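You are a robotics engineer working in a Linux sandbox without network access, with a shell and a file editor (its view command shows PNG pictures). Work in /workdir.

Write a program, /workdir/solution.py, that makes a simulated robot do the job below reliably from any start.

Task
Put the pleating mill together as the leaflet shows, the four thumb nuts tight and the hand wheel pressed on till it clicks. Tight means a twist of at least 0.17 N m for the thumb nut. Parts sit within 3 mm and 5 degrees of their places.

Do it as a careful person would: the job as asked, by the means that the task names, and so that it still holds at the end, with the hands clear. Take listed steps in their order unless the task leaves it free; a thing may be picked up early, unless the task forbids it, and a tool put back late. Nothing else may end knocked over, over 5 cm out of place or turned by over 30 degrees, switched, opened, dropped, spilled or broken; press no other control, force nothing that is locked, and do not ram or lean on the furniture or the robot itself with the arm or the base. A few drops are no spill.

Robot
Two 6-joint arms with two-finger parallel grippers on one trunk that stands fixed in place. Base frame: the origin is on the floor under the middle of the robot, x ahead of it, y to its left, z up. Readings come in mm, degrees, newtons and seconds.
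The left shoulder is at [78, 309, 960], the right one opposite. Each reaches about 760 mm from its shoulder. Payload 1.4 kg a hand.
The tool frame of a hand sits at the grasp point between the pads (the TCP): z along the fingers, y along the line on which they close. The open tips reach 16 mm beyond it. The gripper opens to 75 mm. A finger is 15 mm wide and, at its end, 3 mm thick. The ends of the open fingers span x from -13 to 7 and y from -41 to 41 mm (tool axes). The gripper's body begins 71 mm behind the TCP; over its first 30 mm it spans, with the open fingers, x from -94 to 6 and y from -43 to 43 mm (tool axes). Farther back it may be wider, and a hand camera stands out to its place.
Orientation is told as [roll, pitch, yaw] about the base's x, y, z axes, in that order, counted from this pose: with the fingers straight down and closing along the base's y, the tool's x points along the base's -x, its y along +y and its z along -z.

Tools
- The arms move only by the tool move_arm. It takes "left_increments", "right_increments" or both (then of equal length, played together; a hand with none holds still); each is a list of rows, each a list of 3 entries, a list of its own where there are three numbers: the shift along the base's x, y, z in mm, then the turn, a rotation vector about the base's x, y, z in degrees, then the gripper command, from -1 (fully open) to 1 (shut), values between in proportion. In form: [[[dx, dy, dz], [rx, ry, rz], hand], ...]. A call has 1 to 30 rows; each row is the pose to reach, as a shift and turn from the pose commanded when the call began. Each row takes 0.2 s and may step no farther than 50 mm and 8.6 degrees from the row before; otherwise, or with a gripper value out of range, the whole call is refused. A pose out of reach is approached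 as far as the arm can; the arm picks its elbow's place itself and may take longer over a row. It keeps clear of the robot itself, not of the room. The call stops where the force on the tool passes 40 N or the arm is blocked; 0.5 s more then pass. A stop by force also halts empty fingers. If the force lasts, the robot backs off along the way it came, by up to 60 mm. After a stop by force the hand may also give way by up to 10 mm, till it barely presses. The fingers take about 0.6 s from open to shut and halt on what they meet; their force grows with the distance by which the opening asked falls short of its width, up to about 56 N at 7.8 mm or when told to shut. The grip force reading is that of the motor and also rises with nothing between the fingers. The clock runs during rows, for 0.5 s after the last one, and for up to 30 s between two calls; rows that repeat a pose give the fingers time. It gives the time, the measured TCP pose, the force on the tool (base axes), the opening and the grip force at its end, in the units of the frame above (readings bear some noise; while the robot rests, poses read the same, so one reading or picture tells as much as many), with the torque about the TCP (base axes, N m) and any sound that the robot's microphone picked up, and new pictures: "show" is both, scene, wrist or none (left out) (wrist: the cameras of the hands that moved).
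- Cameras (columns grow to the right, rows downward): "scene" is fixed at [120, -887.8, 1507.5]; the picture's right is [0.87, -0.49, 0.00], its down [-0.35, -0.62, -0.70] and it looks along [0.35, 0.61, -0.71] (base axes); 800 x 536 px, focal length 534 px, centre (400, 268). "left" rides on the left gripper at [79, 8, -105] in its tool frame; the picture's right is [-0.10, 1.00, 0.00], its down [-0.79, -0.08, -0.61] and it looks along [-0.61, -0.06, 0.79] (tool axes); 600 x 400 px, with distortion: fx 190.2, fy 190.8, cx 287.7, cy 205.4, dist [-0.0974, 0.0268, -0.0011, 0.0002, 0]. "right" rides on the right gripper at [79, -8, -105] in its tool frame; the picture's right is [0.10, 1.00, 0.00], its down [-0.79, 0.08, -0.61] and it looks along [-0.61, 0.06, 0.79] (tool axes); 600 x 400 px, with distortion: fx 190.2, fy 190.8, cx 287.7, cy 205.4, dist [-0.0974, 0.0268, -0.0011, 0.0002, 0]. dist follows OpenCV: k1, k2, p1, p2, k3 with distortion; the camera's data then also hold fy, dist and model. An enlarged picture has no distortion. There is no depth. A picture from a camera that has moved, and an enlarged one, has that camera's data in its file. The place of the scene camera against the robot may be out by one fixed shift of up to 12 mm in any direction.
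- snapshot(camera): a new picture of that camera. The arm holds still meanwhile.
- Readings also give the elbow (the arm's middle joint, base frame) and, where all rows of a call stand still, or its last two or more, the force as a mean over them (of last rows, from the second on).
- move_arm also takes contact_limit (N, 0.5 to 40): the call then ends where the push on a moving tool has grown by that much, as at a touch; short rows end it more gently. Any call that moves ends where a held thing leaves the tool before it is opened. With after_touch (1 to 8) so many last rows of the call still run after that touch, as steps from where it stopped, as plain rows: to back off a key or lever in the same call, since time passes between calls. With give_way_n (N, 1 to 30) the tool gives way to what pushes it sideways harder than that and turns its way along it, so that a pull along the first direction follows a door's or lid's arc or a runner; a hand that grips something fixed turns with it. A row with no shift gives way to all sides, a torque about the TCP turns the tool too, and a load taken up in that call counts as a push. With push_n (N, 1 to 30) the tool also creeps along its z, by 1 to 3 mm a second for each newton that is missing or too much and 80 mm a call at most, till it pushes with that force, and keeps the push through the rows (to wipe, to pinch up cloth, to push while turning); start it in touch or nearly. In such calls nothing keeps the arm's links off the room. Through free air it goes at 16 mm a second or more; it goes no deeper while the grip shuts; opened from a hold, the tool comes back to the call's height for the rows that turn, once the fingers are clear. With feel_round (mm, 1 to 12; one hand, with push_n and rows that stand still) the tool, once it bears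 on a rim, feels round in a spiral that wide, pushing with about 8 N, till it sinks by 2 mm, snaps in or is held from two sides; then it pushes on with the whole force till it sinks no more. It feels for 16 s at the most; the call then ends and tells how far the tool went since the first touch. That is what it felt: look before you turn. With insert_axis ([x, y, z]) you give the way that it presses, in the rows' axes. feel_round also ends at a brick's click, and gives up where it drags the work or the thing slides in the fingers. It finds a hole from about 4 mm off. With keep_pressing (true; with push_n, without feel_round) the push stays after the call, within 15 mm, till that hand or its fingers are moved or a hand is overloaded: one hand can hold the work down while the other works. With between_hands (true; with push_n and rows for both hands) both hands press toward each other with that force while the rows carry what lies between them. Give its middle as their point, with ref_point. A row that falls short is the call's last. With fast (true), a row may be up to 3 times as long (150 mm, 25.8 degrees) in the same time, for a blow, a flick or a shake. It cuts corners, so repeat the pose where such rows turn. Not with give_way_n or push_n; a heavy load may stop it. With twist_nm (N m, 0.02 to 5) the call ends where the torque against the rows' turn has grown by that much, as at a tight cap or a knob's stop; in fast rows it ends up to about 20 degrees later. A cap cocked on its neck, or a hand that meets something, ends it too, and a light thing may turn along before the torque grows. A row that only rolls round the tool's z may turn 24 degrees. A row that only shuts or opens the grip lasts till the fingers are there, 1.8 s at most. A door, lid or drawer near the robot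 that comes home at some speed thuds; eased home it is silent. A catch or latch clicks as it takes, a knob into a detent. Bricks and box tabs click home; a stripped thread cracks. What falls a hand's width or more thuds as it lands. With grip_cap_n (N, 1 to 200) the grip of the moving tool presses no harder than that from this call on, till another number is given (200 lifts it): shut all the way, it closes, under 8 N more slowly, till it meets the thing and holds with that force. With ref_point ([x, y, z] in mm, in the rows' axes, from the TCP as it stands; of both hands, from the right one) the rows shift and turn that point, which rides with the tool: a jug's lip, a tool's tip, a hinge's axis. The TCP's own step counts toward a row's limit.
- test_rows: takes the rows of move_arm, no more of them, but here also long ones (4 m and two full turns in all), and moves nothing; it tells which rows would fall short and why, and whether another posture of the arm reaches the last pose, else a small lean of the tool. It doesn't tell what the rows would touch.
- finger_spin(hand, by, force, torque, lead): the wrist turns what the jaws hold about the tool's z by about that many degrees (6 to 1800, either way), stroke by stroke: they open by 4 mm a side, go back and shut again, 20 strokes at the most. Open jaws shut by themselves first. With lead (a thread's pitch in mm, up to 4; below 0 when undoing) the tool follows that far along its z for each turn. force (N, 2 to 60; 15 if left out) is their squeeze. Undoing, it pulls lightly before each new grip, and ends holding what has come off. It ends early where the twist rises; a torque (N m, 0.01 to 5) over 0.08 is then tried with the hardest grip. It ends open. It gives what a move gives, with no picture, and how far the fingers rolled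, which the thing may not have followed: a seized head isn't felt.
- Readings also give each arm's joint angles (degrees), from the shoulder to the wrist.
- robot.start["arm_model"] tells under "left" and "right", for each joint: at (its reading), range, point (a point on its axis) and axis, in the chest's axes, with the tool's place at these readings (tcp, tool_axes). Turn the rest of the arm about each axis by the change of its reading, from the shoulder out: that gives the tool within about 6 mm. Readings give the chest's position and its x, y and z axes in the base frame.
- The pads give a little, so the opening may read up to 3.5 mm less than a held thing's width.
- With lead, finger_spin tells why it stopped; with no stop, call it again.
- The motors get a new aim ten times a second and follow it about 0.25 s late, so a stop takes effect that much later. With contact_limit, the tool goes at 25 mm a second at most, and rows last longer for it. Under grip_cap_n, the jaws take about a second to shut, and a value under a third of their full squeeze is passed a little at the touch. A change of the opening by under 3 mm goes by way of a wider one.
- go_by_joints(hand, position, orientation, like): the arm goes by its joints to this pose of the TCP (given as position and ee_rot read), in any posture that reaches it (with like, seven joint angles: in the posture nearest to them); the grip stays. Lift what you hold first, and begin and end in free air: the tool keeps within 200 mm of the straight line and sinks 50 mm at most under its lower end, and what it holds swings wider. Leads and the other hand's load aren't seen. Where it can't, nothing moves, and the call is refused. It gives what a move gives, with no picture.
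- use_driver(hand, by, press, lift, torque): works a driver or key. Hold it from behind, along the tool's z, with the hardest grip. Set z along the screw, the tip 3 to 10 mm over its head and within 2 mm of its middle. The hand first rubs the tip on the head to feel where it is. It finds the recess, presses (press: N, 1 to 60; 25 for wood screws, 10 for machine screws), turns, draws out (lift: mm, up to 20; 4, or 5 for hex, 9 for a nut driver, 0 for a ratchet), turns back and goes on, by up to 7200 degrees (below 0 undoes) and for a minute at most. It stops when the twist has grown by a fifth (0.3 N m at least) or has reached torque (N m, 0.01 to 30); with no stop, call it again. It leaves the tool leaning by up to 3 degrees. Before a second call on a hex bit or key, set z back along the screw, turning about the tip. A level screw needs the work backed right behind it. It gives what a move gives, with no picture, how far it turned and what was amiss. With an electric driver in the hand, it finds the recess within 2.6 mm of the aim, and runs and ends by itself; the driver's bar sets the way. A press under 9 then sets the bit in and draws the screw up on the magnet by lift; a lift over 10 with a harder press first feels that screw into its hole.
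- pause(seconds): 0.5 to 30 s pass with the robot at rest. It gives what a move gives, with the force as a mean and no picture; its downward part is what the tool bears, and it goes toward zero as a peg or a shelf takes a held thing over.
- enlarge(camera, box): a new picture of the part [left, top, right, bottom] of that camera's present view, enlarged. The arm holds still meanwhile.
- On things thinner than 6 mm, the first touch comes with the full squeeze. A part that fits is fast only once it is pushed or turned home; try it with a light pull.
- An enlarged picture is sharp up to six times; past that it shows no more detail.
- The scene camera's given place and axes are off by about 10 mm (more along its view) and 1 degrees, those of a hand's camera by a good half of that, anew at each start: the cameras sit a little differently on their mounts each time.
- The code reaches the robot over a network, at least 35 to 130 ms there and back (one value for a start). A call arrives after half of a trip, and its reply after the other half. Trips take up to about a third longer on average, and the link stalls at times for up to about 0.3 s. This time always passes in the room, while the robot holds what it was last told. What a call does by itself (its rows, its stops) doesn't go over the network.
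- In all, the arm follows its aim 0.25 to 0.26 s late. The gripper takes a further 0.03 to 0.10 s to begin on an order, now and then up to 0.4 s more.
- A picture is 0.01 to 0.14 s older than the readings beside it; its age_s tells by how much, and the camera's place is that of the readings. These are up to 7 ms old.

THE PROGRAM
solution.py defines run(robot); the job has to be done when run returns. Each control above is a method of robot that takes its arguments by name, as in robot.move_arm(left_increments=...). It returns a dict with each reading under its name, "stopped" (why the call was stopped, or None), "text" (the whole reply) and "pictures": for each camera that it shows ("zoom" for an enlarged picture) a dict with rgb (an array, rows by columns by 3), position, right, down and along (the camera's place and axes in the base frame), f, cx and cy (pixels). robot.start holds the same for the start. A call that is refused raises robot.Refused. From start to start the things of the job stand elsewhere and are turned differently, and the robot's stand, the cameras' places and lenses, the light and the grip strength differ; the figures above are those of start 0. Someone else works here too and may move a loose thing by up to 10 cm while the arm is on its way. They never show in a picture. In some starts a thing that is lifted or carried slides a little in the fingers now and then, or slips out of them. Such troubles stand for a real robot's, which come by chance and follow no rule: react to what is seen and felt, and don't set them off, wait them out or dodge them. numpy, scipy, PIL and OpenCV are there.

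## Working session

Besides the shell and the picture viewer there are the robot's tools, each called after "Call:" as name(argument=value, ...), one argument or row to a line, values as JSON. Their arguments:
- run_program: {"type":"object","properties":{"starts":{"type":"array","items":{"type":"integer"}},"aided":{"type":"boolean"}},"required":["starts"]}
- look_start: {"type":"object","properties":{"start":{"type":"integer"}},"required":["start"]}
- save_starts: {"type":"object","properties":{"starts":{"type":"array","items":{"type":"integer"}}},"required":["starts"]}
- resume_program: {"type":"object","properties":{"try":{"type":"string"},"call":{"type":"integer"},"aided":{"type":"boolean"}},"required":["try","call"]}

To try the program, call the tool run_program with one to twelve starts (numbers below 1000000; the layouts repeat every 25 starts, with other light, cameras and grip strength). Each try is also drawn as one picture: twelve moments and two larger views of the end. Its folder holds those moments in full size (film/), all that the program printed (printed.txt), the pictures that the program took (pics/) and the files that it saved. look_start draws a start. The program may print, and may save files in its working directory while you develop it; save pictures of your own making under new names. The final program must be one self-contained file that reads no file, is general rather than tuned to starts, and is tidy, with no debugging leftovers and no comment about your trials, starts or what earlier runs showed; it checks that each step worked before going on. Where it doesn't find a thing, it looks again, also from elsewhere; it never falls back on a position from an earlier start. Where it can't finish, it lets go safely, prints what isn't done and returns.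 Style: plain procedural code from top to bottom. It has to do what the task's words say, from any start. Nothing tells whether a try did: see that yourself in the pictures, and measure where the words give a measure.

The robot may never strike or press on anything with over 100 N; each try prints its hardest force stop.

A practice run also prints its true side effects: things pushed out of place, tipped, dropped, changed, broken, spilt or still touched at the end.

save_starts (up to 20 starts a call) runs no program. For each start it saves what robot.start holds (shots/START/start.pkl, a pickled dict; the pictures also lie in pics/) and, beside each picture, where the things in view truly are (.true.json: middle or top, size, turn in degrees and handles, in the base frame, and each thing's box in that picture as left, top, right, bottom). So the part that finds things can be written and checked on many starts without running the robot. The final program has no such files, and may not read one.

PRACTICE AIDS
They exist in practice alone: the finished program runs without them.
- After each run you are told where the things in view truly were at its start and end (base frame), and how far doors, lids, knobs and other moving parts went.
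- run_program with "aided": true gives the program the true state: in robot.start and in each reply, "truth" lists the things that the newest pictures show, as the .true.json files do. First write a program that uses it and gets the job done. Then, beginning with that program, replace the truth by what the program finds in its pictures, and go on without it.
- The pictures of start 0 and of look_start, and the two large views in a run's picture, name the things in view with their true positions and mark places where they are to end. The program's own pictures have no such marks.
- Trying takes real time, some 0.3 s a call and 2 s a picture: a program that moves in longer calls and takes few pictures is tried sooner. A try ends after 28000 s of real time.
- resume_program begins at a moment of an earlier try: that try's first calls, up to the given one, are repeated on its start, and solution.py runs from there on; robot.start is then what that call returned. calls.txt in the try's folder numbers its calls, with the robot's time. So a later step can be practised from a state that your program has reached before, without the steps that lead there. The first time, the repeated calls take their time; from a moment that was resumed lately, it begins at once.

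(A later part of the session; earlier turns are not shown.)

```bash
cd /workdir && cat src/a_math.py src/b_arms.py src/c_shapes.py
```

```text
import numpy as np
import cv2
from scipy.optimize import least_squares
from scipy.spatial import ConvexHull
from scipy.spatial.transform import Rotation


# ---------------------------------------------------------------- poses (4 x 4, mm and degrees)

def turn(vector):
    return cv2.Rodrigues(np.radians(np.asarray(vector, float)))[0]


def turn_of(R):
    return np.degrees(Rotation.from_matrix(R[:3, :3]).as_rotvec())


def rx(angle):
    return turn([angle, 0, 0])


def ry(angle):
    return turn([0, angle, 0])


def rz(angle):
    return turn([0, 0, angle])


def pose(p=(0, 0, 0), R=None):
    T = np.eye(4)
    T[:3, 3] = p
    if R is not None:
        T[:3, :3] = R
    return T


def inv(T):
    return pose(-T[:3, :3].T @ T[:3, 3], T[:3, :3].T)


def apply(T, points):
    return np.asarray(points, float) @ T[:3, :3].T + T[:3, 3]


def shifted(T, d):
    return pose(T[:3, 3] + d, T[:3, :3])


def nudged(T, x):
    """T shifted by x[:3] and turned by x[3:], both in its own axes."""
    return T @ pose(x[:3], turn(x[3:]))


def offset(A, B):
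    """The nudge that takes A to B."""
    D = inv(A) @ B
    return np.r_[D[:3, 3], turn_of(D)]


def norm(v):
    return np.linalg.norm(v, axis=-1)


def unit(v):
    return v / np.maximum(norm(v), 1e-9)[..., None]


def wrap(angle, period=360):
    return (angle + period / 2) % period - period / 2


def yaw_of(T):
    return np.degrees(np.arctan2(T[1, 0] - T[0, 1], T[0, 0] + T[1, 1]))


def lean_of(T):
    return np.degrees(np.arccos(np.clip(T[2, 2], -1, 1)))


def box_corners(low, high):
    return np.array([[x, y, z] for x in (low[0], high[0]) for y in (low[1], high[1]) for z in (low[2], high[2])], float)


# ---------------------------------------------------------------- the arms
# The readings come from the motors. The true pose differs from them by joint offsets, a sag under gravity
# and a shift, which are found from pictures; all poses below are true ones unless they are called read.
# An arm's errors are 6 offsets, 4 sags, 6 for its camera's mount and the tool's 3 in the home posture.

HANDS = ('right', 'left')
SIDE = {'left': 1, 'right': -1}
LIMITS = np.array([[-148, 173], [-88, 118], [2, 175], [-88, 88], [2, 178], [-118, 118]], float)
DOWN = np.diag([-1.0, 1.0, -1.0])
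WRIST_TO_TCP = np.array([44, 0, 166.3])
UPPER_ARM, FOREARM, FOREARM_BEND = 264.0, np.hypot(245, 60), np.degrees(np.arctan2(60, 245))
FRICTION_LAG = np.array([0.11, 0.27, 0.12, 0.17, 0.1, 0.1])
STIFFNESS = np.array([80, 80, 80, 10, 10, 10.0])
NO_LOAD = (np.zeros(3), np.zeros(3))
FULL_OPENING = 75.0
HOME = np.array([0, 8, 95, 77, 90, 0.0])

job = {}
arms = {}


def tool_turn(yaw, tilt, lean=0.0):
    """Fingers down, then tilted forward about the line on which they close, leaned along it, and yawed."""
    return rz(yaw) @ rx(lean) @ ry(-tilt) @ DOWN


def arm_axis(hand):
    return np.array([60.0, 300.0 * SIDE[hand], 960.0])


def bearing(hand, p):
    d = np.asarray(p)[:2] - arm_axis(hand)[:2]
    return np.degrees(np.arctan2(d[1], d[0]))


def chain(hand, q):
    """The tool's pose at these joint angles, and the moments of the arm's weight about joints 2 to 5."""
    s, first = SIDE[hand], rz(-SIDE[hand] * q[0])
    shoulder = arm_axis(hand) + 20 * first[:, 0]
    elbow = shoulder + first @ ry(q[1]) @ [0, 0, UPPER_ARM]
    knuckle = elbow + first @ ry(q[1] + q[2] - 90) @ [245, 0, 60]
    link = first @ ry(q[1] + q[2] + q[3] - 180)
    wrist = knuckle - 74 * link[:, 2]
    R = link @ rx(s * (q[4] - 90)) @ rz(s * q[5]) @ DOWN
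    points, masses = np.array([shoulder, elbow, knuckle, wrist, wrist + 60 * R[:, 2]]), np.array([0, 1.15, 0.7, 0.5, 0.8])
    levers = [masses[k + 1:] @ (points[k + 1:] - points[k]) for k in range(4)]
    axes = [first[:, 1]] * 3 + [s * link[:, 0]]
    moments = [(lever[0] * axis[1] - lever[1] * axis[0]) / 100 for lever, axis in zip(levers, axes)]
    return pose(wrist + R @ WRIST_TO_TCP, R), np.array([0] + moments + [0])


def joints_for(hand, T):
    """The joint angles for one pose or a stack of them, and by how much the arm could stretch farther."""
    s, R = SIDE[hand], T[..., :3, :3]
    wrist = T[..., :3, 3] - R @ WRIST_TO_TCP - arm_axis(hand)
    yaw = np.arctan2(wrist[..., 1], wrist[..., 0])
    c, n, M = np.cos(yaw)[..., None], np.sin(yaw)[..., None], R @ DOWN
    ahead, aside, up = c * M[..., 0, :] + n * M[..., 1, :], c * M[..., 1, :] - n * M[..., 0, :], M[..., 2, :]
    pitch = np.arctan2(ahead[..., 2], up[..., 2])
    out, high = norm(wrist[..., :2]) - 20 + 74 * np.sin(pitch), wrist[..., 2] + 74 * np.cos(pitch)
    stretch = np.hypot(out, high)
    fold = np.arccos(np.clip((stretch ** 2 - UPPER_ARM ** 2 - FOREARM ** 2) / (2 * UPPER_ARM * FOREARM), -1, 1))
    rise = np.arctan2(out, high) - np.arctan2(FOREARM * np.sin(fold), UPPER_ARM + FOREARM * np.cos(fold))
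    angles = [-s * yaw, rise, fold, pitch - rise - fold, -s * np.arcsin(np.clip(aside[..., 2], -1, 1)),
              s * np.arctan2(aside[..., 0], aside[..., 1])]
    q = np.degrees(np.stack(angles, -1)) + [0, 0, FOREARM_BEND, 180 - FOREARM_BEND, 90, 0]
    return q, UPPER_ARM + FOREARM - stretch


def bent(hand, q, errors):
    return q + errors[:6] + np.r_[0, errors[6:10], 0] * chain(hand, q)[1]


def shift_of(hand, errors):
    return errors[16:] + chain(hand, HOME)[0][:3, 3] - chain(hand, bent(hand, HOME, errors))[0][:3, 3]


def true_pose(hand, q):
    """Where the tool is when the motors read q."""
    return shifted(chain(hand, bent(hand, q, arms[hand]['errors']))[0], arms[hand]['shift'])


def motor_joints(hand, T):
    errors = arms[hand]['errors']
    q = joints_for(hand, shifted(T, -arms[hand]['shift']))[0]
    guess = 2 * q - bent(hand, q, errors)
    return guess + q - bent(hand, guess, errors)


def room_to_move(hand, T):
    """At least 0 where the arm reaches the pose or poses T with something to spare, in mm and degrees."""
    room = np.inf
    for shift, offsets in ((np.zeros(3), 0), (arms[hand]['shift'], arms[hand]['errors'][:6])):
        q, slack = joints_for(hand, T - pose(shift) + np.eye(4))
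        spare = np.minimum(q - offsets - LIMITS[:, 0], LIMITS[:, 1] - q + offsets).min(-1)
        room = np.minimum(room, np.minimum(2 * (spare - 4), slack - 4))
    return room


def read_pose(hand, reply):
    turned = Rotation.from_euler('xyz', reply[hand + '_ee_rot'], degrees=True).as_matrix()
    return pose(reply[hand + '_position'], turned @ DOWN)


def picture_pose(picture):
    u, _, v = np.linalg.svd(np.c_[picture['right'], picture['down'], picture['along']])
    return pose(picture['position'], u @ v)


def note(reply):
    """Keeps the newest readings."""
    job['reply'], job['heard'] = reply, job.get('heard', '') + str(reply.get('heard') or '')
    for hand in HANDS:
        arms[hand]['read'] = joints_for(hand, read_pose(hand, reply))[0]
    return reply.get('stopped') or ('out of reach' if 'out of reach' in reply.get('text', '') else None)


def tool_pose(hand):
    return true_pose(hand, arms[hand]['read'])


def opening_of(hand):
    return job['reply'][hand + '_grip_width']


def start_arms(robot):
    for hand in HANDS:
        lens = robot.start['pictures'][hand]
        arms[hand] = {'errors': np.zeros(19), 'shift': np.zeros(3), 'lag': np.zeros(6), 'told': None, 'opening': FULL_OPENING,
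                      'load': NO_LOAD, 'held': None, 'lens': lens, 'mount': inv(read_pose(hand, robot.start)) @ picture_pose(lens)}
    job['robot'] = robot
    note(robot.start)


def between(A, B, share):
    """A pose on the way from A to B; the wrist goes straight, which keeps it within reach."""
    R = turn(turn_of(B[:3, :3] @ A[:3, :3].T) * share) @ A[:3, :3]
    a, b = apply(A, -WRIST_TO_TCP), apply(B, -WRIST_TO_TCP)
    return pose(a + (b - a) * share + R @ WRIST_TO_TCP, R)


def distance(A, B):
    return norm(A[:3, 3] - B[:3, 3]), norm(turn_of(A[:3, :3] @ B[:3, :3].T))


def eased(count, ramp):
    """Shares of a way, row by row, that start and end softly so that the arm does not swing."""
    return np.cumsum(np.convolve(np.ones(count), np.ones(ramp))) / (count * ramp)


def straight(A, B, step=42.0, swing=7.0):
    """Rows from A to B."""
    length, angle = distance(A, B)
    count, pace = int(max(length / step, angle / swing)) + 1, max(length, 4 * angle)
    ramp = 5 if pace / count > 15 and pace > 50 else 3 if pace / count > 6 else 1
    return [between(A, B, share) for share in eased(count, ramp)]


def grip_value(opening):
    return float(np.clip(1 - 2 * opening / FULL_OPENING, -1, 1))


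def aim_for(hand, q):
    """What the arm has to be told so that it comes to the joint angles q despite friction and its load.

    The load is a force in the base's axes and the point in the tool's frame on which it acts."""
    force, point = arms[hand]['load']
    if force.any():
        here, *there = [apply(chain(hand, q + change)[0], point) for change in np.eye(7, 6, -1) * np.degrees(0.001)]
        q = q - np.degrees((there - here) @ force / STIFFNESS)
    return chain(hand, q + FRICTION_LAG * arms[hand]['lag'])[0]


def follow(hand, path, opening=None, trust=1.0, load=None, **options):
    """Takes the tool through the poses, one in each row; gives the reason if it was stopped.

    The next move counts from where the arm has come to rest (trust 1), from what it was told (trust 0, if
    something may hold it up) or from in between."""
    arm = arms[hand]
    joints = arm['read'] if arm['told'] is None else arm['told']
    aims, openings = [aim_for(hand, joints)], [None]
    arm.update(told=None, load=load or arm['load'])
    for T, width in zip(path, np.broadcast_to(arm['opening'] if opening is None else opening, len(path))):
        q = motor_joints(hand, T)
        arm['lag'], joints = np.clip(arm['lag'] + (q - joints) / 0.04, -1, 1), q
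        last, aim = aims[-1], aim_for(hand, q)
        count = int(np.max(np.divide(distance(last, aim), [48, 8.3])) / (3 if options.get('fast') else 1)) + 1
        aims += [between(last, aim, (k + 1) / count) for k in range(count)]
        openings += [width] * count
    for first in range(0, len(aims) - 1, 30):
        start, rows = aims[first], []
        for T, arm['opening'] in zip(aims[first + 1:first + 31], openings[first + 1:]):
            rows.append([(T[:3, 3] - start[:3, 3]).tolist(), turn_of(T[:3, :3] @ start[:3, :3].T).tolist(), grip_value(arm['opening'])])
        stopped = note(job['robot'].move_arm(**{hand + '_increments': rows}, show='none', **options))
        if stopped:
            say('STOPPED', stopped)  # dev
            return stopped
    arm['told'] = joints + trust * (arm['read'] - joints) if trust < 1 else None
    return None


def aimed_pose(hand):
    return tool_pose(hand) if arms[hand]['told'] is None else true_pose(hand, arms[hand]['told'])


def move(hand, poses, step=42.0, swing=7.0, **options):
    """Goes straight from pose to pose."""
    poses = [aimed_pose(hand)] + list(poses)
    return follow(hand, [T for A, B in zip(poses[:-1], poses[1:]) for T in straight(A, B, step, swing)], **options)


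def set_opening(hand, opening, **options):
    arms[hand]['opening'] = opening
    rows = [[[0, 0, 0], [0, 0, 0], grip_value(opening)]]
    return note(job['robot'].move_arm(**{hand + '_increments': rows}, show='none', **options))


def wait(seconds):
    note(job['robot'].pause(seconds=seconds))
# ---------------------------------------------------------------- shapes
# A shape has edge samples (point, tangent, radius: a radius other than 0 stands for the outline of a
# cylinder round that point) and convex solids, which hide edges and which the hand must keep clear of.

def new_shape():
    return {'edges': np.zeros((0, 7)), 'solids': [], 'hulls': [], 'corners': np.zeros((0, 3))}


def add_line(shape, a, b, radius=0.0, gap=3.0):
    a, b = np.array(a, float), np.array(b, float)
    n = max(1, int(round(norm(b - a) / gap)))
    points = a + (b - a) * ((np.arange(n) + 0.5) / n)[:, None]
    for r in {radius, -radius}:
        rows = np.c_[points, np.tile(unit(b - a), (n, 1)), np.full(n, r)]
        shape['edges'] = np.vstack([shape['edges'], rows])


def ring(centre, radius, n, axis=2):
    a = (np.arange(n) + 0.5) * 2 * np.pi / n
    return np.array(centre, float) + radius * np.roll(np.c_[np.cos(a), np.sin(a), 0 * a], axis - 2, 1)


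def add_circle(shape, centre, radius, axis=2, gap=2.2):
    n = max(8, int(round(2 * np.pi * radius / gap)))
    points = ring(centre, radius, n, axis)
    tangents = np.cross(np.eye(3)[axis], points - centre) / radius
    shape['edges'] = np.vstack([shape['edges'], np.c_[points, tangents, np.zeros(n)]])


def add_solid(shape, points):
    hull = ConvexHull(points)
    shape['solids'].append(np.unique(np.round(hull.equations, 5), axis=0))
    shape['hulls'].append(np.asarray(points, float)[hull.vertices])
    shape['corners'] = np.vstack(shape['hulls'])


def add_loop(shape, points, radius=0.0, gap=3.0):
    for a, b in zip(points, np.roll(points, -1, 0)):
        add_line(shape, a, b, radius, gap)


def rectangle(x0, x1, y0, y1, z):
    return np.array([[x0, y0, z], [x1, y0, z], [x1, y1, z], [x0, y1, z]], float)


def add_box(shape, low, high, gap=3.0):
    bottom, top = (rectangle(low[0], high[0], low[1], high[1], z) for z in (low[2], high[2]))
    add_loop(shape, bottom, gap=gap)
    add_loop(shape, top, gap=gap)
    for a, b in zip(bottom, top):
        add_line(shape, a, b, gap=gap)
    add_solid(shape, box_corners(low, high))


def add_rod(shape, start, length, radius, axis=2, ends=(0, 1), gap=3.0):
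    start = np.array(start, float)
    tips = [start, start + length * np.eye(3)[axis]]
    add_line(shape, tips[0], tips[1], radius, gap)
    for k in ends:
        add_circle(shape, tips[k], radius, axis)
    add_solid(shape, np.vstack([ring(p, radius, 8 if radius < 6 else 14, axis) for p in tips]))




def joined(parts):
    """One shape made of several, given as (shape, pose)."""
    whole = new_shape()
    for shape, T in parts:
        edges, R = shape['edges'], T[:3, :3]
        whole['edges'] = np.vstack([whole['edges'], np.c_[apply(T, edges[:, :3]), edges[:, 3:6] @ R.T, edges[:, 6]]])
        whole['solids'] += [planes @ inv(T) for planes in shape['solids']]
        whole['hulls'] += [apply(T, corners) for corners in shape['hulls']]
    return dict(whole, corners=np.vstack(whole['hulls']))
```

```bash
cd /workdir && cat src/d_vision.py src/e_parts.py
```

```text
# ---------------------------------------------------------------- fitting shapes to pictures
# A view is a picture without distortion: rgb, tone (what edges are sought in), T (camera pose), f, cx, cy.

def make_view(rgb, T, f, cx, cy):
    tone = cv2.GaussianBlur(np.sqrt(rgb.astype(np.float32) + 12) * 16, (0, 0), 0.7)
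    return {'rgb': rgb, 'tone': tone, 'T': T, 'f': f, 'cx': cx, 'cy': cy}


def project(view, points):
    c = apply(inv(view['T']), points)
    return c[..., :2] / np.maximum(c[..., 2:], 1) * view['f'] + [view['cx'] - 0.5, view['cy'] - 0.5]


def rays(view, pixels):
    xy = (np.asarray(pixels, float) - [view['cx'] - 0.5, view['cy'] - 0.5]) / view['f']
    return np.concatenate([xy, np.ones_like(xy[..., :1])], -1) @ view['T'][:3, :3].T


def on_plane(view, pixels, height):
    d, eye = rays(view, pixels), view['T'][:3, 3]
    return eye + d * ((height - eye[2]) / np.minimum(d[..., 2:], -1e-3))


def in_picture(view, pixels, margin=3):
    height, width = view['rgb'].shape[:2]
    return np.all((pixels > margin) & (pixels < [width - 1 - margin, height - 1 - margin]), -1)


def sample(image, pixels):
    pixels = np.ascontiguousarray(pixels, np.float32)
    return cv2.remap(image, pixels, None, cv2.INTER_LINEAR, borderMode=cv2.BORDER_REPLICATE)


def hidden(eye, points, things, grow=-0.35):
    """Which points a solid of things, a list of (shape, pose), hides from the eye."""
    result = np.zeros(len(points), bool)
    for shape, T in things:
        if not shape['solids']:
            continue
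        back = inv(T)
        start, path = apply(back, eye), (points - eye) @ T[:3, :3]
        middle = shape['corners'].mean(0)
        along = np.clip(path @ (middle - start) / norm(path) ** 2, 0, 1)
        near = np.flatnonzero(norm(start + path * along[:, None] - middle) < norm(shape['corners'] - middle).max() + 3)
        for planes in shape['solids'] if len(near) else ():
            depth = planes[:, :3] @ start + planes[:, 3] - grow
            rate = path[near] @ planes[:, :3].T
            cross = -depth / np.where(np.abs(rate) < 1e-9, 1e-9, rate)
            enter = np.where(rate < -1e-9, cross, 0).max(1)
            leave = np.where(rate >= -1e-9, cross, 1).min(1)
            result[near] |= np.maximum(enter, 0) < np.minimum(leave, 1)
    return result


def outline(view, edges, T):
    """The edge samples in space as this view sees them, their pixels and the picture's normals there."""
    points, tangents, radius = apply(T, edges[:, :3]), edges[:, 3:6] @ T[:3, :3].T, edges[:, 6:7]
    to_eye = view['T'][:3, 3] - points
    to_eye -= tangents * np.sum(to_eye * tangents, 1, keepdims=True)
    share = np.clip(np.abs(radius) / np.maximum(norm(to_eye), 1e-6)[:, None], 0, 1)
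    to_eye = unit(to_eye)
    points = points + radius * np.sqrt(1 - share ** 2) * np.cross(tangents, to_eye) + np.abs(radius) * share * to_eye
    pixels = project(view, points)
    along = unit(project(view, points + 0.2 * tangents) - pixels)
    return points, pixels, np.c_[-along[:, 1], along[:, 0]]


def seen_edges(view, shape, T, others=()):
    points, pixels, _ = outline(view, shape['edges'], T)
    eye = view['T'][:3, 3]
    keep = np.flatnonzero(in_picture(view, pixels) & ((points - eye) @ view['T'][:3, 2] > 15))
    keep = keep[~hidden(eye, points[keep], [(shape, T)] + list(others))]
    if 'hand' in view:
        keep = keep[~hidden(eye, points[keep], view['hand'], 0.6)]
    return keep


def edge_profiles(view, pixels, normals, reach):
    """Edge strength across each sample, in steps of half a pixel."""
    steps = np.arange(-reach - 1, reach + 1.01, 0.5)
    grid = pixels[:, None] + steps[None, :, None] * normals[:, None]
    side = np.c_[normals[:, 1], -normals[:, 0]][:, None] * 1.2
    tone = (sample(view['tone'], grid - side) + sample(view['tone'], grid) + sample(view['tone'], grid + side)) / 3
    return steps[1:-1], norm(tone[:, 2:] - tone[:, :-2])


def find_edges(view, pixels, normals, reach):
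    """How far along its normal the likeliest edge lies from each sample, and how sure that is."""
    steps, g = edge_profiles(view, pixels, normals, np.ceil(reach))
    inner = g[:, 1:-1]
    peaks = (inner >= g[:, :-2]) & (inner > g[:, 2:])
    merit = peaks * inner / (inner + 25) * np.exp(-(steps[1:-1] / (0.8 * reach)) ** 2)
    k, rows = merit.argmax(1) + 1, np.arange(len(g))
    before, top, after = g[rows, k - 1], g[rows, k], g[rows, k + 1]
    fine = np.clip(0.5 * (before - after) / np.minimum(before - 2 * top + after, -1e-6), -0.5, 0.5)
    return steps[k] + 0.5 * fine, (merit.max(1) > 0) * top ** 2 / (top ** 2 + 64)


def pixel_rates(view, points, normals, T):
    """Pixels along the normal for each mm and degree by which the pose T is nudged."""
    c = apply(inv(view['T']), points)
    by_point = np.c_[normals, -np.sum(normals * c[:, :2], 1) / c[:, 2]] * (view['f'] / c[:, 2:])
    by_point = by_point @ view['T'][:3, :3].T @ T[:3, :3]
    return np.c_[by_point, np.radians(np.cross(apply(inv(T), points), by_point))]


def fit_shape(views, shape, T, spread, others=(), reaches=(8, 6, 4, 3, 2, 2, 2), prior=None):
    """The pose that lays the shape's edges on the pictures' edges; it is expected within spread of prior.

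    Gives the pose, the share of the visible samples that lie on an edge, and their number."""
    prior = T if prior is None else prior
    shapes = shape if isinstance(shape, list) else [shape] * len(views)
    stiffness = np.diag(1 / np.square(spread)) if np.ndim(spread) == 1 else spread
    share, count = 0.0, 0
    for k, reach in enumerate(reaches):
        if k % 3 == 0:
            edges = [one['edges'][seen_edges(view, one, T, others)] for view, one in zip(views, shapes)]
        rates, gaps, sure = [], [], []
        for view, part in zip(views, edges):
            if len(part):
                points, pixels, normals = outline(view, part, T)
                gap, weight = find_edges(view, pixels, normals, reach)
                rates.append(pixel_rates(view, points, normals, T))
                gaps.append(gap)
                sure.append(weight)
        if not rates:
            return T, 0.0, 0
        rates, gaps, sure = np.vstack(rates), np.concatenate(gaps), np.concatenate(sure)
        step, pull = np.zeros(6), offset(T, prior)
        for scale in (0.6, 0.4, 0.3, 0.25):
            weight = 0.6 * sure / (1 + ((gaps - rates @ step) / (scale * reach)) ** 2) ** 2
            step = np.linalg.solve(rates.T @ (rates * weight[:, None]) + stiffness, rates.T @ (weight * gaps) + stiffness @ pull)
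        T = nudged(T, step)
        share, count = np.mean(sure * np.exp(-(gaps - rates @ step) ** 2 / 1.5)), len(gaps)
    return T, share, count


def edge_strength(view):
    """For each pixel, how surely an edge of each of 8 directions passes there."""
    if 'strength' not in view:
        gx, gy = (cv2.Sobel(view['tone'], cv2.CV_32F, *d, scale=0.125) for d in ((1, 0), (0, 1)))
        a, b, c = (gx * gx).sum(2), (gx * gy).sum(2), (gy * gy).sum(2)
        size, angle = a + c, 0.5 * np.arctan2(2 * b, a - c)
        around = cv2.blur(size / (size + 50), (15, 15))
        layers = [size / (size + 50) * np.cos(angle - k * np.pi / 8) ** 8 - 0.3 * around for k in range(8)]
        view['strength'] = {0: np.array(layers, np.float32)}
    return view['strength']


def match_poses(view, shape, T, moves, others=(), slack=1, limit=140):
    """How well the shape's edges match if T is shifted by each of moves (base axes)."""
    strength = edge_strength(view)
    if slack not in strength:
        disc = cv2.getStructuringElement(cv2.MORPH_ELLIPSE, (2 * slack + 1,) * 2)
        strength[slack] = np.array([cv2.blur(cv2.dilate(layer, disc), (slack + 1 | 1,) * 2) for layer in strength[0]])
    edges = shape['edges'][seen_edges(view, shape, T, others)]
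    if len(edges) < 8:
        return np.zeros(len(moves))
    edges = edges[np.linspace(0, len(edges) - 1, min(limit, len(edges))).astype(int)]
    points, _, normals = outline(view, edges, T)
    layer = np.round(np.arctan2(normals[:, 1], normals[:, 0]) * 8 / np.pi).astype(int) % 8
    pixels = project(view, points[None] + moves[:, None])
    inside = in_picture(view, pixels, 0)
    u, v = np.where(inside[..., None], np.round(pixels), 0).astype(int).transpose(2, 0, 1)
    return (strength[slack][layer, v, u] * inside).mean(1)


def grid(*ranges):
    return np.stack(np.meshgrid(*ranges, indexing='ij'), -1).reshape(-1, len(ranges))


def span(half, step):
    n = int(np.ceil(half / step))
    return np.arange(-n, n + 1) * float(step)


# ---------------------------------------------------------------- the parts and the hand
# The mill's frame lies on the base plate amid the four posts: x toward the tray, y to the left, z up.
# A part's frame lies in the middle of its underside (a roller's or the wheel's on its axis), turned as in the mill.

TABLE = 720.0
BASE_TOP = TABLE + 11.0
POST_TOP = 102.0
POSTS = [(26, 43), (26, -43), (-26, 43), (-26, -43)]


def base_shape():
    shape = new_shape()
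    for z in (-2, -9):
        add_loop(shape, rectangle(-82, 82, -62, 62, z), 2.0, gap=6)
    add_solid(shape, np.vstack([box_corners([a - 84, b - 64, c - 11], [84 - a, 64 - b, -c]) for a, b, c in 1.4 - 1.4 * np.eye(3)]))
    for x, y in POSTS:
        add_circle(shape, [73 * np.sign(x), 53 * np.sign(y), 0.5], 3.95)
        add_rod(shape, [x, y, 0], POST_TOP - 1.3, 4.0, ends=(), gap=4)
        add_circle(shape, [x, y, POST_TOP], 2.9)
        pin = [-44 + 14 * np.sign(x), 23 * np.sign(y)]
        add_rod(shape, pin + [0], 44.5, 2.5, ends=(), gap=4)
        add_circle(shape, pin + [45.7], 1.7)
    return shape


def block_shape(low, high, gap=3.0):
    shape = new_shape()
    add_box(shape, low, high, gap)
    return shape


def drilled_shape(size, holes, radius):
    shape = block_shape([-size[0] / 2, -size[1] / 2, 0], [size[0] / 2, size[1] / 2, size[2]])
    for x, y in holes:
        for z in (0, size[2]):
            add_circle(shape, [x, y, z], radius)
    return shape


def cheek_shape():
    shape = new_shape()
    half = [(5.4, 18.7), (5.4, 45.5), (7.4, 45.5), (7.4, 55.5), (9.4, 58), (35, 58), (35, 0)]
    profile = np.array(half + [(-x, z) for x, z in half[::-1]])
    for y in (-9, 9):
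        add_loop(shape, np.c_[profile[:, 0], np.full(len(profile), y), profile[:, 1]])
    for x, z in profile:
        add_line(shape, [x, -9, z], [x, 9, z])
    add_solid(shape, box_corners([-35, -9, 0], [35, 9, 18.7]))
    for side in (-1, 1):
        add_solid(shape, box_corners([5.4 * side, -9, 0], [35 * side, 9, 45.5]))
        add_solid(shape, [[side * x, y, z] for x, z in half[3:] + [(7.4, 0)] for y in (-9, 9)])
        for z in (0, 58):
            add_circle(shape, [26 * side, 0, z], 4.5)
    return shape


def roller_shape(journals):
    shape = new_shape()
    add_rod(shape, [0, -31.6, 0], 63.2, 12.8, axis=1, ends=())
    for y in (-33, 33):
        add_circle(shape, [0, y, 0], 10.5, axis=1)
    for start, end, radius in journals:
        add_rod(shape, [0, start, 0], end - start, radius, axis=1, ends=(1,), gap=2)
    return shape


def rounded(a, b, radius, z):
    corners = [(a - radius, b - radius), (radius - a, b - radius), (radius - a, radius - b), (a - radius, radius - b)]
    return np.array([[x + radius * np.cos(t), y + radius * np.sin(t), z]
                     for k, (x, y) in enumerate(corners) for t in (k + np.linspace(0, 1, 4)) * np.pi / 2])


def tray_shape():
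    shape = new_shape()
    top, bottom = rounded(25, 27.5, 4.5, 21.3), rounded(24.7, 27.2, 4.5, 0.7)
    for loop in (top, bottom, rounded(22.3, 24.8, 2.5, 21.3)):
        add_loop(shape, loop)
    add_solid(shape, np.vstack([top, bottom]))
    for x, y in grid([-20.4, 20.4], [-22.9, 22.9]):
        add_line(shape, [x, y, 3], [x, y, 19], 4.5)
    return shape


def plate_shape():
    shape = drilled_shape((74, 108, 4.2), POSTS, 4.75)
    add_rod(shape, [0, 0, 4.2], 19.8, 7.6, gap=2)
    return shape


def spring_shape():
    shape = new_shape()
    add_rod(shape, [0, 0, 0], 20, 7.6, gap=1.5)
    for z in (0, 20):
        add_circle(shape, [0, 0, z], 4.35, gap=1.5)
    return shape


def nut_shape():
    shape = new_shape()
    add_rod(shape, [0, 0, 5], 11, 11.7, gap=1.5)
    add_rod(shape, [0, 0, 0], 5, 7.7, ends=(0,), gap=1.5)
    for z in (0, 16):
        add_circle(shape, [0, 0, z], 4.0, gap=1.5)
    return shape


def wheel_shape():
    shape = new_shape()
    add_rod(shape, [0, -9, 0], 18, 20.5, axis=1, gap=2)
    add_circle(shape, [0, 9, 0], 4.5, axis=1)
    return shape


def rack_shape():
    shape = new_shape()
    add_box(shape, [-86, -55.5, 0], [78, 55.5, 6], gap=4)
    for y in (-46.5, 37):
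        add_box(shape, [-18, y, 6], [78, y + 9.5, 24], gap=4)
    for x in (-80, -44):
        add_solid(shape, box_corners([x, -8.5, 6], [x + 4.5, 8.5, 12]))
    return shape


FINGER_BACK = np.array([[-6.33, 0.04, 15], [-10.32, 0.11, 11], [-17.49, 0.09, 3], [-23.57, 0.42, -4], [-39.79, 1.54, -22],
                        [-47.77, 2.07, -31]])
FINGER_RIDGE = np.array([[5.39, 2.77, 15], [5.28, 4.28, 7], [5.31, 5.54, 0], [5.02, 6.9, -7], [5.88, 8.03, -14],
                         [5.52, 11.84, -22], [5.65, 20.55, -43]])
FINGER_TIP = np.array([[4.63, 0.67, 16], [5.09, 1.66, 16]])
FINGER_CUTS = [(16, -5.5, 0, 2.4, 2.4), (-20, -37.5, 1.4, 7.5, 10.7), (-32, -48.5, 2.1, 9.5, 16), (-45, -65, 3, 11, 21.6),
               (-56, -101, 5, 14, 24.5), (-72, -103, 5, 15, 25)]


def finger_outline(opening):
    """The edges of both fingers that the hand's camera sees well, in the tool's frame."""
    shape = new_shape()
    for side in (-1, 1):
        for line in (FINGER_BACK, FINGER_RIDGE, FINGER_TIP):
            points = (line + [0, opening / 2, 0]) * [1, side, 1]
            for a, b in zip(points[:-1], points[1:]):
                add_line(shape, a, b, gap=min(1.7, norm(b - a) / 3))
    return shape


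def finger_shape(side):
    """One finger with its pad at y = 0; each cut gives z, the back edge's x, its inner and outer y, and the ridge's y."""
    shape = new_shape()
    cuts = [np.array([[6, 0, z], [x, inner, z], [x, outer, z], [6, ridge, z]]) * [1, side, 1] for z, x, inner, outer, ridge in FINGER_CUTS]
    add_loop(shape, cuts[0], gap=4)
    for lower, upper in zip(cuts[:-1], cuts[1:]):
        add_solid(shape, np.vstack([lower, upper]))
        for a, b in zip(lower, upper):
            add_line(shape, a, b, gap=4)
    add_loop(shape, cuts[-1], gap=6)
    return shape


def palm_shape(hand):
    """The gripper's body, the wrist and the camera on its stalk."""
    shape, y = new_shape(), 8 * SIDE[hand]
    add_box(shape, [-94, -43, -92], [6, 43, -71], gap=7)
    add_rod(shape, [-44, 0, -200], 108, 32, gap=8)
    add_box(shape, [-15, y - 7, -134], [75, y + 7, -120], gap=7)
    add_box(shape, [72, y - 13, -138], [104, y + 13, -106], gap=7)
    return shape


SHAPES = {
    'base': base_shape(),
    'rack': rack_shape(),
    'cheek': cheek_shape(),
    'steel roller': roller_shape([(33, 53, 5.0), (-33, -57, 5.0), (-57, -68, 3.9)]),
    'brass roller': roller_shape([(33, 53, 6.5), (-33, -53, 6.5)]),
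    'feed block': drilled_shape((55.6, 58, 36), grid([-14, 14], [-23, 23]), 3.0),
    'side guide': drilled_shape((46, 12, 16), [(-14, 0), (14, 0)], 3.0),
    'tray': tray_shape(),
    'pressure bar': drilled_shape((70, 18, 12), [(-26, 0), (26, 0)], 4.75),
    'spring': spring_shape(),
    'top plate': plate_shape(),
    'thumb nut': nut_shape(),
    'hand wheel': wheel_shape(),
}
FINGERS = {side: finger_shape(side) for side in (-1, 1)}
GRIPPER_BODY = block_shape([-94, -43, -92], [6, 43, -67])
PALMS = {hand: palm_shape(hand) for hand in HANDS}


def finger_things(T, opening):
    return [(FINGERS[side], T @ pose([0, side * opening / 2, 0])) for side in (-1, 1)]


def hand_things(hand, T, opening):
    return finger_things(T, opening) + [(PALMS[hand], T)]
```

```bash
cd /workdir && cat src/f_calibration.py src/g_finding.py
```

```text
# ---------------------------------------------------------------- pictures

def camera_mount(hand, errors=None):
    """The camera's pose in the tool's frame."""
    return nudged(np.eye(4), (arms[hand]['errors'] if errors is None else errors)[10:16]) @ arms[hand]['mount']


def refresh(view):
    """Places a view by the present calibration."""
    tool = true_pose(view['by'], view['joints'])
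    view.update(tool=tool, T=tool @ camera_mount(view['by']), hand=finger_things(tool, view['opening']) + [(GRIPPER_BODY, tool)])
    return view


def enlarged(hand, box):
    reply = job['robot'].enlarge(camera=hand, box=[int(round(edge)) for edge in box])
    job['last'] = reply  # dev
    picture, arm = reply['pictures']['zoom'], arms[hand]
    view = make_view(picture['rgb'], None, picture['f'], picture['cx'], picture['cy'])
    drift = distance(picture_pose(picture) @ inv(arm['mount']), chain(hand, arm['read'])[0])[0]
    view.update(by=hand, joints=arm['read'], opening=opening_of(hand), drift=drift)
    return refresh(view)


def steady_view(hand, box):
    view = enlarged(hand, box)
    if view['drift'] > 2.5:
        say('drift', view['drift'])  # dev
        wait(0.8)
        view = enlarged(hand, box)
    return view


def look(hand, points, margin=6):
    """An enlarged picture from the hand's camera that shows these points."""
    lens = arms[hand]['lens']
    c = apply(inv(tool_pose(hand) @ camera_mount(hand)), points)
    xy = np.clip(c[:, :2] / np.maximum(c[:, 2:], 5), -1.5, 1.5)
    r2 = np.sum(xy ** 2, 1, keepdims=True)
    pixels = xy * (1 + lens['dist'][0] * r2 + lens['dist'][1] * r2 ** 2) * lens['f'] + [lens['cx'], lens['cy']]
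    size = np.array(lens['rgb'].shape[1::-1], float)
    half = size / 2 * np.clip(np.max((np.ptp(pixels, axis=0) + 2 * margin) / size), 1 / 6, 0.62)
    middle = np.clip((pixels.min(0) + pixels.max(0)) / 2, half, size - half)
    return steady_view(hand, np.r_[middle - half, middle + half])


def look_wide(hand):
    """The part of the camera's view that lies before the finger tips."""
    lens = arms[hand]['lens']
    return steady_view(hand, np.array([-0.79, -1, 0.79, 0.05]) * lens['f'] + [lens['cx'], lens['cy']] * 2)


def colour_mask(view, colour):
    """How much each pixel is of this colour, with the table taken as grey."""
    if 'hsv' not in view:
        rgb = cv2.GaussianBlur(view['rgb'].astype(np.float32), (0, 0), 0.8) + 2
        few = rgb[::6, ::6].reshape(-1, 3)
        plain = few[(np.ptp(few, axis=1) < 0.27 * few.max(1)) & (few.max(1) > 75)]
        view['hsv'] = cv2.cvtColor(rgb / np.float32(np.median(plain, 0) if len(plain) > 50 else 150), cv2.COLOR_RGB2HSV)
    hue, saturation, value = view['hsv'].transpose(2, 0, 1)
    if colour in HUES:
        middle, spread, least = HUES[colour]
        return np.clip(1.5 - np.abs(wrap(hue - middle)) / spread, 0, 1) * np.clip((saturation - least) / 0.12 + 0.5, 0, 1)
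    low, high = GREYS[colour]
    level = np.clip(np.minimum(value - low, high - value) / 0.1 + 0.5, 0, 1)
    return level * np.clip(((0.33 if colour == 'black' else 0.2) - saturation) / 0.1 + 0.5, 0, 1)


HUES = {'red': (357, 13, 0.35), 'wood': (25, 11, 0.28), 'gold': (42, 13, 0.38), 'green': (140, 28, 0.3), 'blue': (220, 22, 0.4)}
GREYS = {'black': (-1, 0.56), 'grey': (0.45, 9), 'white': (1.1, 9)}


def mask_view(view, mask):
    """The view with a mask in place of its picture."""
    plain = make_view(np.dstack([mask * 255] * 3).astype(np.uint8), view['T'], view['f'], view['cx'], view['cy'])
    return dict(plain, hand=view['hand'])


def peaks_on_plane(view, mask, height, radius, least, count):
    """The places at this height round which the mask is densest."""
    xs, ys = np.arange(240, 800, 2.0), np.arange(-800, 560, 2.0)
    points = grid(xs, ys, [height])
    pixels = project(view, points)
    inside = in_picture(view, pixels, 0) & ((points - view['T'][:3, 3]) @ view['T'][:3, 2] > 20)
    plane = sample(mask.astype(np.float32), pixels.reshape(len(xs), len(ys), 2)) * inside.reshape(len(xs), len(ys))
    plane = cv2.GaussianBlur(plane, (0, 0), radius / 3)
    tops = np.flatnonzero((plane >= cv2.dilate(plane, np.ones((int(radius) | 1,) * 2))) & (plane > least))
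    return points[tops[np.argsort(-plane.ravel()[tops])[:count]]]


def best_match(view, shape, poses, moves, others=(), slack=2):
    """Of the poses, each shifted by each of the moves, the one that matches best, and its score."""
    scores = np.array([match_poses(view, shape, T, moves, others, slack) for T in poses])
    k, m = np.unravel_index(scores.argmax(), scores.shape)
    return shifted(poses[k], moves[m]), scores[k, m]


# ---------------------------------------------------------------- calibration

USUAL_ERRORS = np.r_[-0.4, -0.4, 0.6, 0, 0, 0, 0.04, -0.02, 0.4, 0.1, 0.6, np.zeros(8)]
ERROR_SPREAD = np.r_[0.7, 0.6, 0.6, 3.5, 3, 3, 0.03, 0.05, 0.2, 0.4, 0.6, 0.3, 0.4, 0.12, 0.12, 0.15, 3, 2, 2]


def fit_camera_mount(views):
    """How the camera sits against its given place, from pictures of the fingers at several openings."""
    views = [dict(view, T=arms[view['by']]['mount'], hand=[]) for view in views]
    shapes = [finger_outline(view['opening']) for view in views]
    T = np.eye(4)
    for reach, step, slack in ((16, 1.6, 4), (3, 0.6, 1)):
        moves = grid(*[span(reach, step)] * 3)
        scores = sum(match_poses(view, shape, T, moves, slack=slack, limit=40) for view, shape in zip(views, shapes))
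        T = shifted(T, moves[scores.argmax()])
    T, share, _ = fit_shape(views, shapes, T, [8, 8, 8, 0.5, 0.5, 0.5], reaches=(8, 6, 5, 5, 4, 4, 3, 3, 2.5, 2, 2, 2))
    return offset(T, np.eye(4)), share


def find_base(view, guesses, yaws):
    """The base near one of the guessed places, in a view that may be some degrees off."""
    red = cv2.morphologyEx(colour_mask(view, 'red'), cv2.MORPH_CLOSE, np.ones((9, 9)))
    red = mask_view(view, cv2.morphologyEx(red, cv2.MORPH_OPEN, np.ones((13, 13))))
    shape = SHAPES['base']
    rim = dict(shape, edges=shape['edges'][shape['edges'][:, 2] < -1])
    best, score = None, 0
    for p in guesses:
        T, _ = best_match(red, rim, [pose(p, rz(yaw)) for yaw in yaws], grid(span(42, 3.5), span(42, 3.5), [0]), slack=5)
        T = fit_shape([red], rim, T, [20, 20, 20, 4, 4, 5], reaches=(20, 15, 12, 10, 8, 6, 4))[0]
        for reaches in ((14, 12, 10, 8, 6, 4, 3, 3, 2, 2), (6, 5, 4, 3, 3, 2, 2)):
            fitted, share, count = fit_shape([view], shape, T, [20, 20, 20, 5, 5, 5], reaches=reaches)
            if share * min(count / 330, 1) > score:
                best, score = fitted, share * min(count / 330, 1)
        if score > 0.55:
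            break
    return best, score


def red_places(view):
    return list(peaks_on_plane(view, colour_mask(view, 'red'), BASE_TOP, 60, 0.3, 3))


def calibrate():
    """The errors of both arms and the mill's place that best explain all sightings of the base."""
    hands = [hand for hand in HANDS if any(sighting[0] == hand for sighting in job['sightings'])]
    spread = np.concatenate([[200, 200, 50]] + [ERROR_SPREAD for _ in hands])
    place = [*job['mill'][:2, 3], yaw_of(job['mill'])]
    prior = np.concatenate([place] + [USUAL_ERRORS + np.r_[np.zeros(10), arms[hand]['mount error'], 0, 0, 0] for hand in hands])

    def misses(x):
        mill, rows = pose([x[0], x[1], BASE_TOP], rz(x[2])), []
        for hand, errors in zip(hands, x[3:].reshape(-1, 19)):
            mount, shift = camera_mount(hand, errors), shift_of(hand, errors)
            rows += [offset(mill, shifted(chain(hand, bent(hand, q, errors))[0], shift) @ mount @ seen) / np.repeat([0.6, 0.14], 3)
                     for by, q, seen in job['sightings'] if by == hand]
        return np.r_[np.ravel(rows), (x - prior) / spread]

    start = np.concatenate([place] + [arms[hand]['errors'] for hand in hands])
    result = least_squares(misses, start, x_scale=spread, loss='soft_l1', f_scale=2.5, ftol=1e-4, max_nfev=15)
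    job['mill'] = pose([result.x[0], result.x[1], BASE_TOP], rz(result.x[2]))
    for hand, errors in zip(hands, result.x[3:].reshape(-1, 19)):
        arms[hand].update(errors=errors, shift=shift_of(hand, errors))
    job['misses'] = result.fun[:-len(start)].reshape(-1, 6)  # dev


def note_sighting(view, T):
    job['sightings'].append((view['by'], view['joints'], inv(view['T']) @ T))
    calibrate()


def viewpoints(hand, target, ranges, tilts=(0, 12, 24, 36)):
    """Tool poses well within reach from which the target lies before the finger tips, at one of these ranges."""
    poses = []
    for yaw, tilt, side, reach in grid([-60, -30, 0, 30, 60], tilts, [-18, 0, 18], ranges):
        R = rz(bearing(hand, target)) @ rx(side) @ ry(-tilt) @ rz(yaw) @ DOWN
        poses.append(pose(target - R @ (arms[hand]['mount'][:3, 3] + ry(-17) @ [0, 0, reach]), R))
    poses = np.array(poses)
    return poses[(room_to_move(hand, poses) > 22) & (poses[:, 2, 3] > BASE_TOP + POST_TOP + 60)]


def calibrate_arm(hand, wanted):
    """Looks at the base from postures that differ as much as they can."""
    used, good = [], 0
    while good < wanted and len(used) < 2 * wanted:
        poses = viewpoints(hand, job['mill'][:3, 3], (285, 340))
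        joints = joints_for(hand, poses)[0]
        if used:
            k = np.argmax(np.min([norm((joints - q) * [2, 1, 1, 1, 1, 0.5]) for q in used], 0))
        else:
            k = np.argmin(norm(joints - np.median(joints, 0)))
        used.append(joints[k])
        move(hand, [poses[k]], opening=FULL_OPENING)
        wait(0.5)
        view = look(hand, apply(job['mill'], SHAPES['base']['corners']), 6 if good > 1 else 22)
        T, share = find_base(view, [job['mill'][:3, 3]] + red_places(view), yaw_of(job['mill']) + span(9, 3))
        say('sighting', hand, share, offset(job['mill'], T))  # dev
        if share > 0.42:
            note_sighting(view, T)
            good += 1
    return good >= 3
# ---------------------------------------------------------------- finding the parts
# A thing has a kind, a pose T and a state: loose, held, placed or fixed.

KINDS = {  # how many, colour, after how many degrees it looks the same again
    'rack': (1, 'wood', 360),
    'top plate': (1, 'red', 180),
    'spring': (4, 'blue', 0),
    'side guide': (2, 'green', 180),
    'pressure bar': (2, 'gold', 180),
    'feed block': (1, 'wood', 180),
    'tray': (1, 'white', 180),
    'thumb nut': (4, 'black', 0),
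    'cheek': (2, 'grey', 180),
    'steel roller': (1, 'grey', 360),
    'brass roller': (1, 'gold', 180),
    'hand wheel': (1, 'black', 360),
}
ON_RACK = {'steel roller': (0, 0, 23), 'brass roller': (57.5, 0, 25), 'hand wheel': (-62, 0, 26.5)}
SURVEY = [('right', 490, -150, 24), ('right', 490, -440, 24), ('right', 400, -460, 10), ('right', 400, -130, 10),
          ('left', 400, 200, 10), ('left', 490, 150, 24), ('left', 490, 340, 24), ('left', 350, 330, 3), ('left', 350, 40, 3),
          ('right', 350, -290, 3), ('right', 540, -300, 32), ('right', 470, -580, 20), ('left', 520, 60, 32)]


def solids(things):
    return [(SHAPES[thing['kind']], thing['T']) for thing in things]


def corners_of(thing):
    return apply(thing['T'], SHAPES[thing['kind']]['corners'])


def things_of(kind, *states):
    return [thing for thing in job['things'] if thing['kind'] == kind and (not states or thing['state'] in states)]


def others_than(*things):
    return [other for other in job['things'] if other['state'] != 'held' and all(other is not thing for thing in things)]


def missing_kinds():
    return [kind for kind in KINDS if len(things_of(kind)) < KINDS[kind][0]]


def silhouette(view, things, grow=0):
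    mask = np.zeros(view['rgb'].shape[:2], np.uint8)
    for shape, T in things:
        for corners in shape['hulls']:
            points = apply(T, corners)
            if np.all((points - view['T'][:3, 3]) @ view['T'][:3, 2] > 10):
                cv2.fillConvexPoly(mask, cv2.convexHull(np.round(project(view, points) * 8).astype(np.int32)), 1, shift=3)
    return (cv2.dilate(mask, np.ones((2 * grow + 1,) * 2)) if grow else mask) > 0


def pixels_per_mm(view, p):
    return view['f'] / norm(p - view['T'][:3, 3])


def busy_mask(view):
    """Where there are edges, as opposed to the bare table."""
    return np.clip(2.5 * cv2.blur(edge_strength(view)[0].max(0).clip(0), (5, 5)), 0, 1)


def likeness(view, kind, T, others):
    """How well the colours bear out that a part of this kind is at T: it fills its outline and ends there."""
    colour, part = KINDS[kind][1], [(SHAPES[kind], T)]
    mask, grow = colour_mask(view, colour), int(3 * pixels_per_mm(view, T[:3, 3])) + 2
    inside = silhouette(view, part) & ~silhouette(view, view['hand'] + [other for other in others if other[0] is not SHAPES['rack']], 2)
    around = silhouette(view, part, 2 * grow) & ~silhouette(view, part, grow)
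    cover = mask[inside].mean() if inside.sum() > 30 else 0.6
    stray = (busy_mask(view) if colour == 'grey' else mask) * ~silhouette(view, view['hand'] + others, 2 * grow)
    spill = stray[around].mean() if around.any() else 0
    return min(cover / 0.6, 1) * (1 - spill)


def share_in_sight(view, shape, T, others):
    facing = ~hidden(view['T'][:3, 3], outline(view, shape['edges'], T)[0], [(shape, T)])
    return len(seen_edges(view, shape, T, others)) / max(facing.sum(), 1)


def spread_on_table(T, aside, around):
    """The stiffness of a fit that lets a part slide and turn on the table, but hardly rise or tip."""
    R = np.kron(np.eye(2), T[:3, :3])
    return R.T @ np.diag(1 / np.square([aside, aside, 1, 0.3, 0.3, around])) @ R


def search(view, kind, T, reach, yaws, others):
    """The best pose of a part that is shifted along the table from T and turned by one of the yaws, and a score from 0 to 1."""
    shape, step = SHAPES[kind], max(reach / 7, 1.5)
    others = [other for other in others if norm(other[1][:2, 3] - T[:2, 3]) < 250]
    slack = int(np.clip(0.8 * step * pixels_per_mm(view, T[:3, 3]), 2, 7))
    poses = [pose(T[:3, 3], rz(yaw) @ T[:3, :3]) for yaw in yaws]
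    T, _ = best_match(view, shape, poses, grid(span(reach, step), span(reach, step), [0]), others, slack)
    reaches = np.maximum(np.array([2.5, 2, 1.5, 1, 0.7, 0.5, 0.3]) * slack, 2)
    T, share, _ = fit_shape([view], shape, T, spread_on_table(T, 6, 8 if len(yaws) > 1 else 0.1), others, reaches)
    job['why'] = (share, share_in_sight(view, shape, T, others), likeness(view, kind, T, others))  # dev
    return T, share * min(share_in_sight(view, shape, T, others) / 0.6, 1) * likeness(view, kind, T, others)


def search_near(view, kind, T, others, reach=8):
    return search(view, kind, T, reach, span(reach, 4) if KINDS[kind][2] or lean_of(T) > 20 else [0], others)


def candidates(view, kind, rest):
    """Where else a part of this kind may lie on the table as rest does, as (pose, score), the best first."""
    count, colour, period = KINDS[kind]
    others, size = solids(job['things']), np.ptp(apply(rest, SHAPES[kind]['corners']), axis=0)
    mask = colour_mask(view, colour) * ~silhouette(view, view['hand'] + others, 4) * (busy_mask(view) if colour == 'grey' else 1)
    places = peaks_on_plane(view, mask, TABLE + 0.6 * size[2], size.max() / 2, 0.12, 30)
    places = [p for p in places if 300 < p[0] < 770 and -700 < p[1] < 480][:count + (7 if colour == 'grey' else 2)]
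    yaws = np.arange(0, max(period, 1), 10.0)
    found = [search(view, kind, shifted(rest, [p[0], p[1], TABLE]), 6 + size.max() / 5, yaws, others) for p in places]
    return sorted([one for one in found if one[1] > 0.22], key=lambda one: -one[1])


def look_at(hand, kind, T, around=14):
    corners = apply(T, SHAPES[kind]['corners'])
    return look(hand, box_corners(corners.min(0) - [around, around, 0], corners.max(0) + [around, around, 0]))


def is_taken(T):
    return any(norm(thing['T'][:3, 3] - T[:3, 3]) < 15 for thing in job['things'])


def confirm(hand, kind, T):
    """Takes a closer look at a candidate, and adds it to the things if it holds up."""
    others = solids(job['things'])
    T, score = search_near(look_at(hand, kind, T, 28), kind, T, others, 5)
    say('confirm', kind, T[:3, 3], yaw_of(T), score, np.array(job['why']))  # dev
    if score > 0.36 and not is_taken(T):
        job['things'].append({'kind': kind, 'T': T, 'state': 'fixed' if kind == 'rack' else 'loose'})
        if kind == 'rack':
            job['things'] += [{'kind': name, 'T': T @ pose(p), 'state': 'loose'} for name, p in ON_RACK.items() if not things_of(name)]


def find_in_view(hand):
    view = look_wide(hand)
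    for kind in missing_kinds():
        for T, score in candidates(view, kind, np.eye(4)) if kind not in ON_RACK else ():
            if kind in missing_kinds() and not is_taken(T):
                say('candidate', kind, T[:3, 3], score)  # dev
                confirm(hand, kind, T)


def survey():
    """Looks over the table till every part is found."""
    for hand, x, y, tilt in SURVEY:
        if missing_kinds():
            travel(hand, pose([x, y, 985], tool_turn(0, tilt)), FULL_OPENING)
            find_in_view(hand)
    return not missing_kinds()
```

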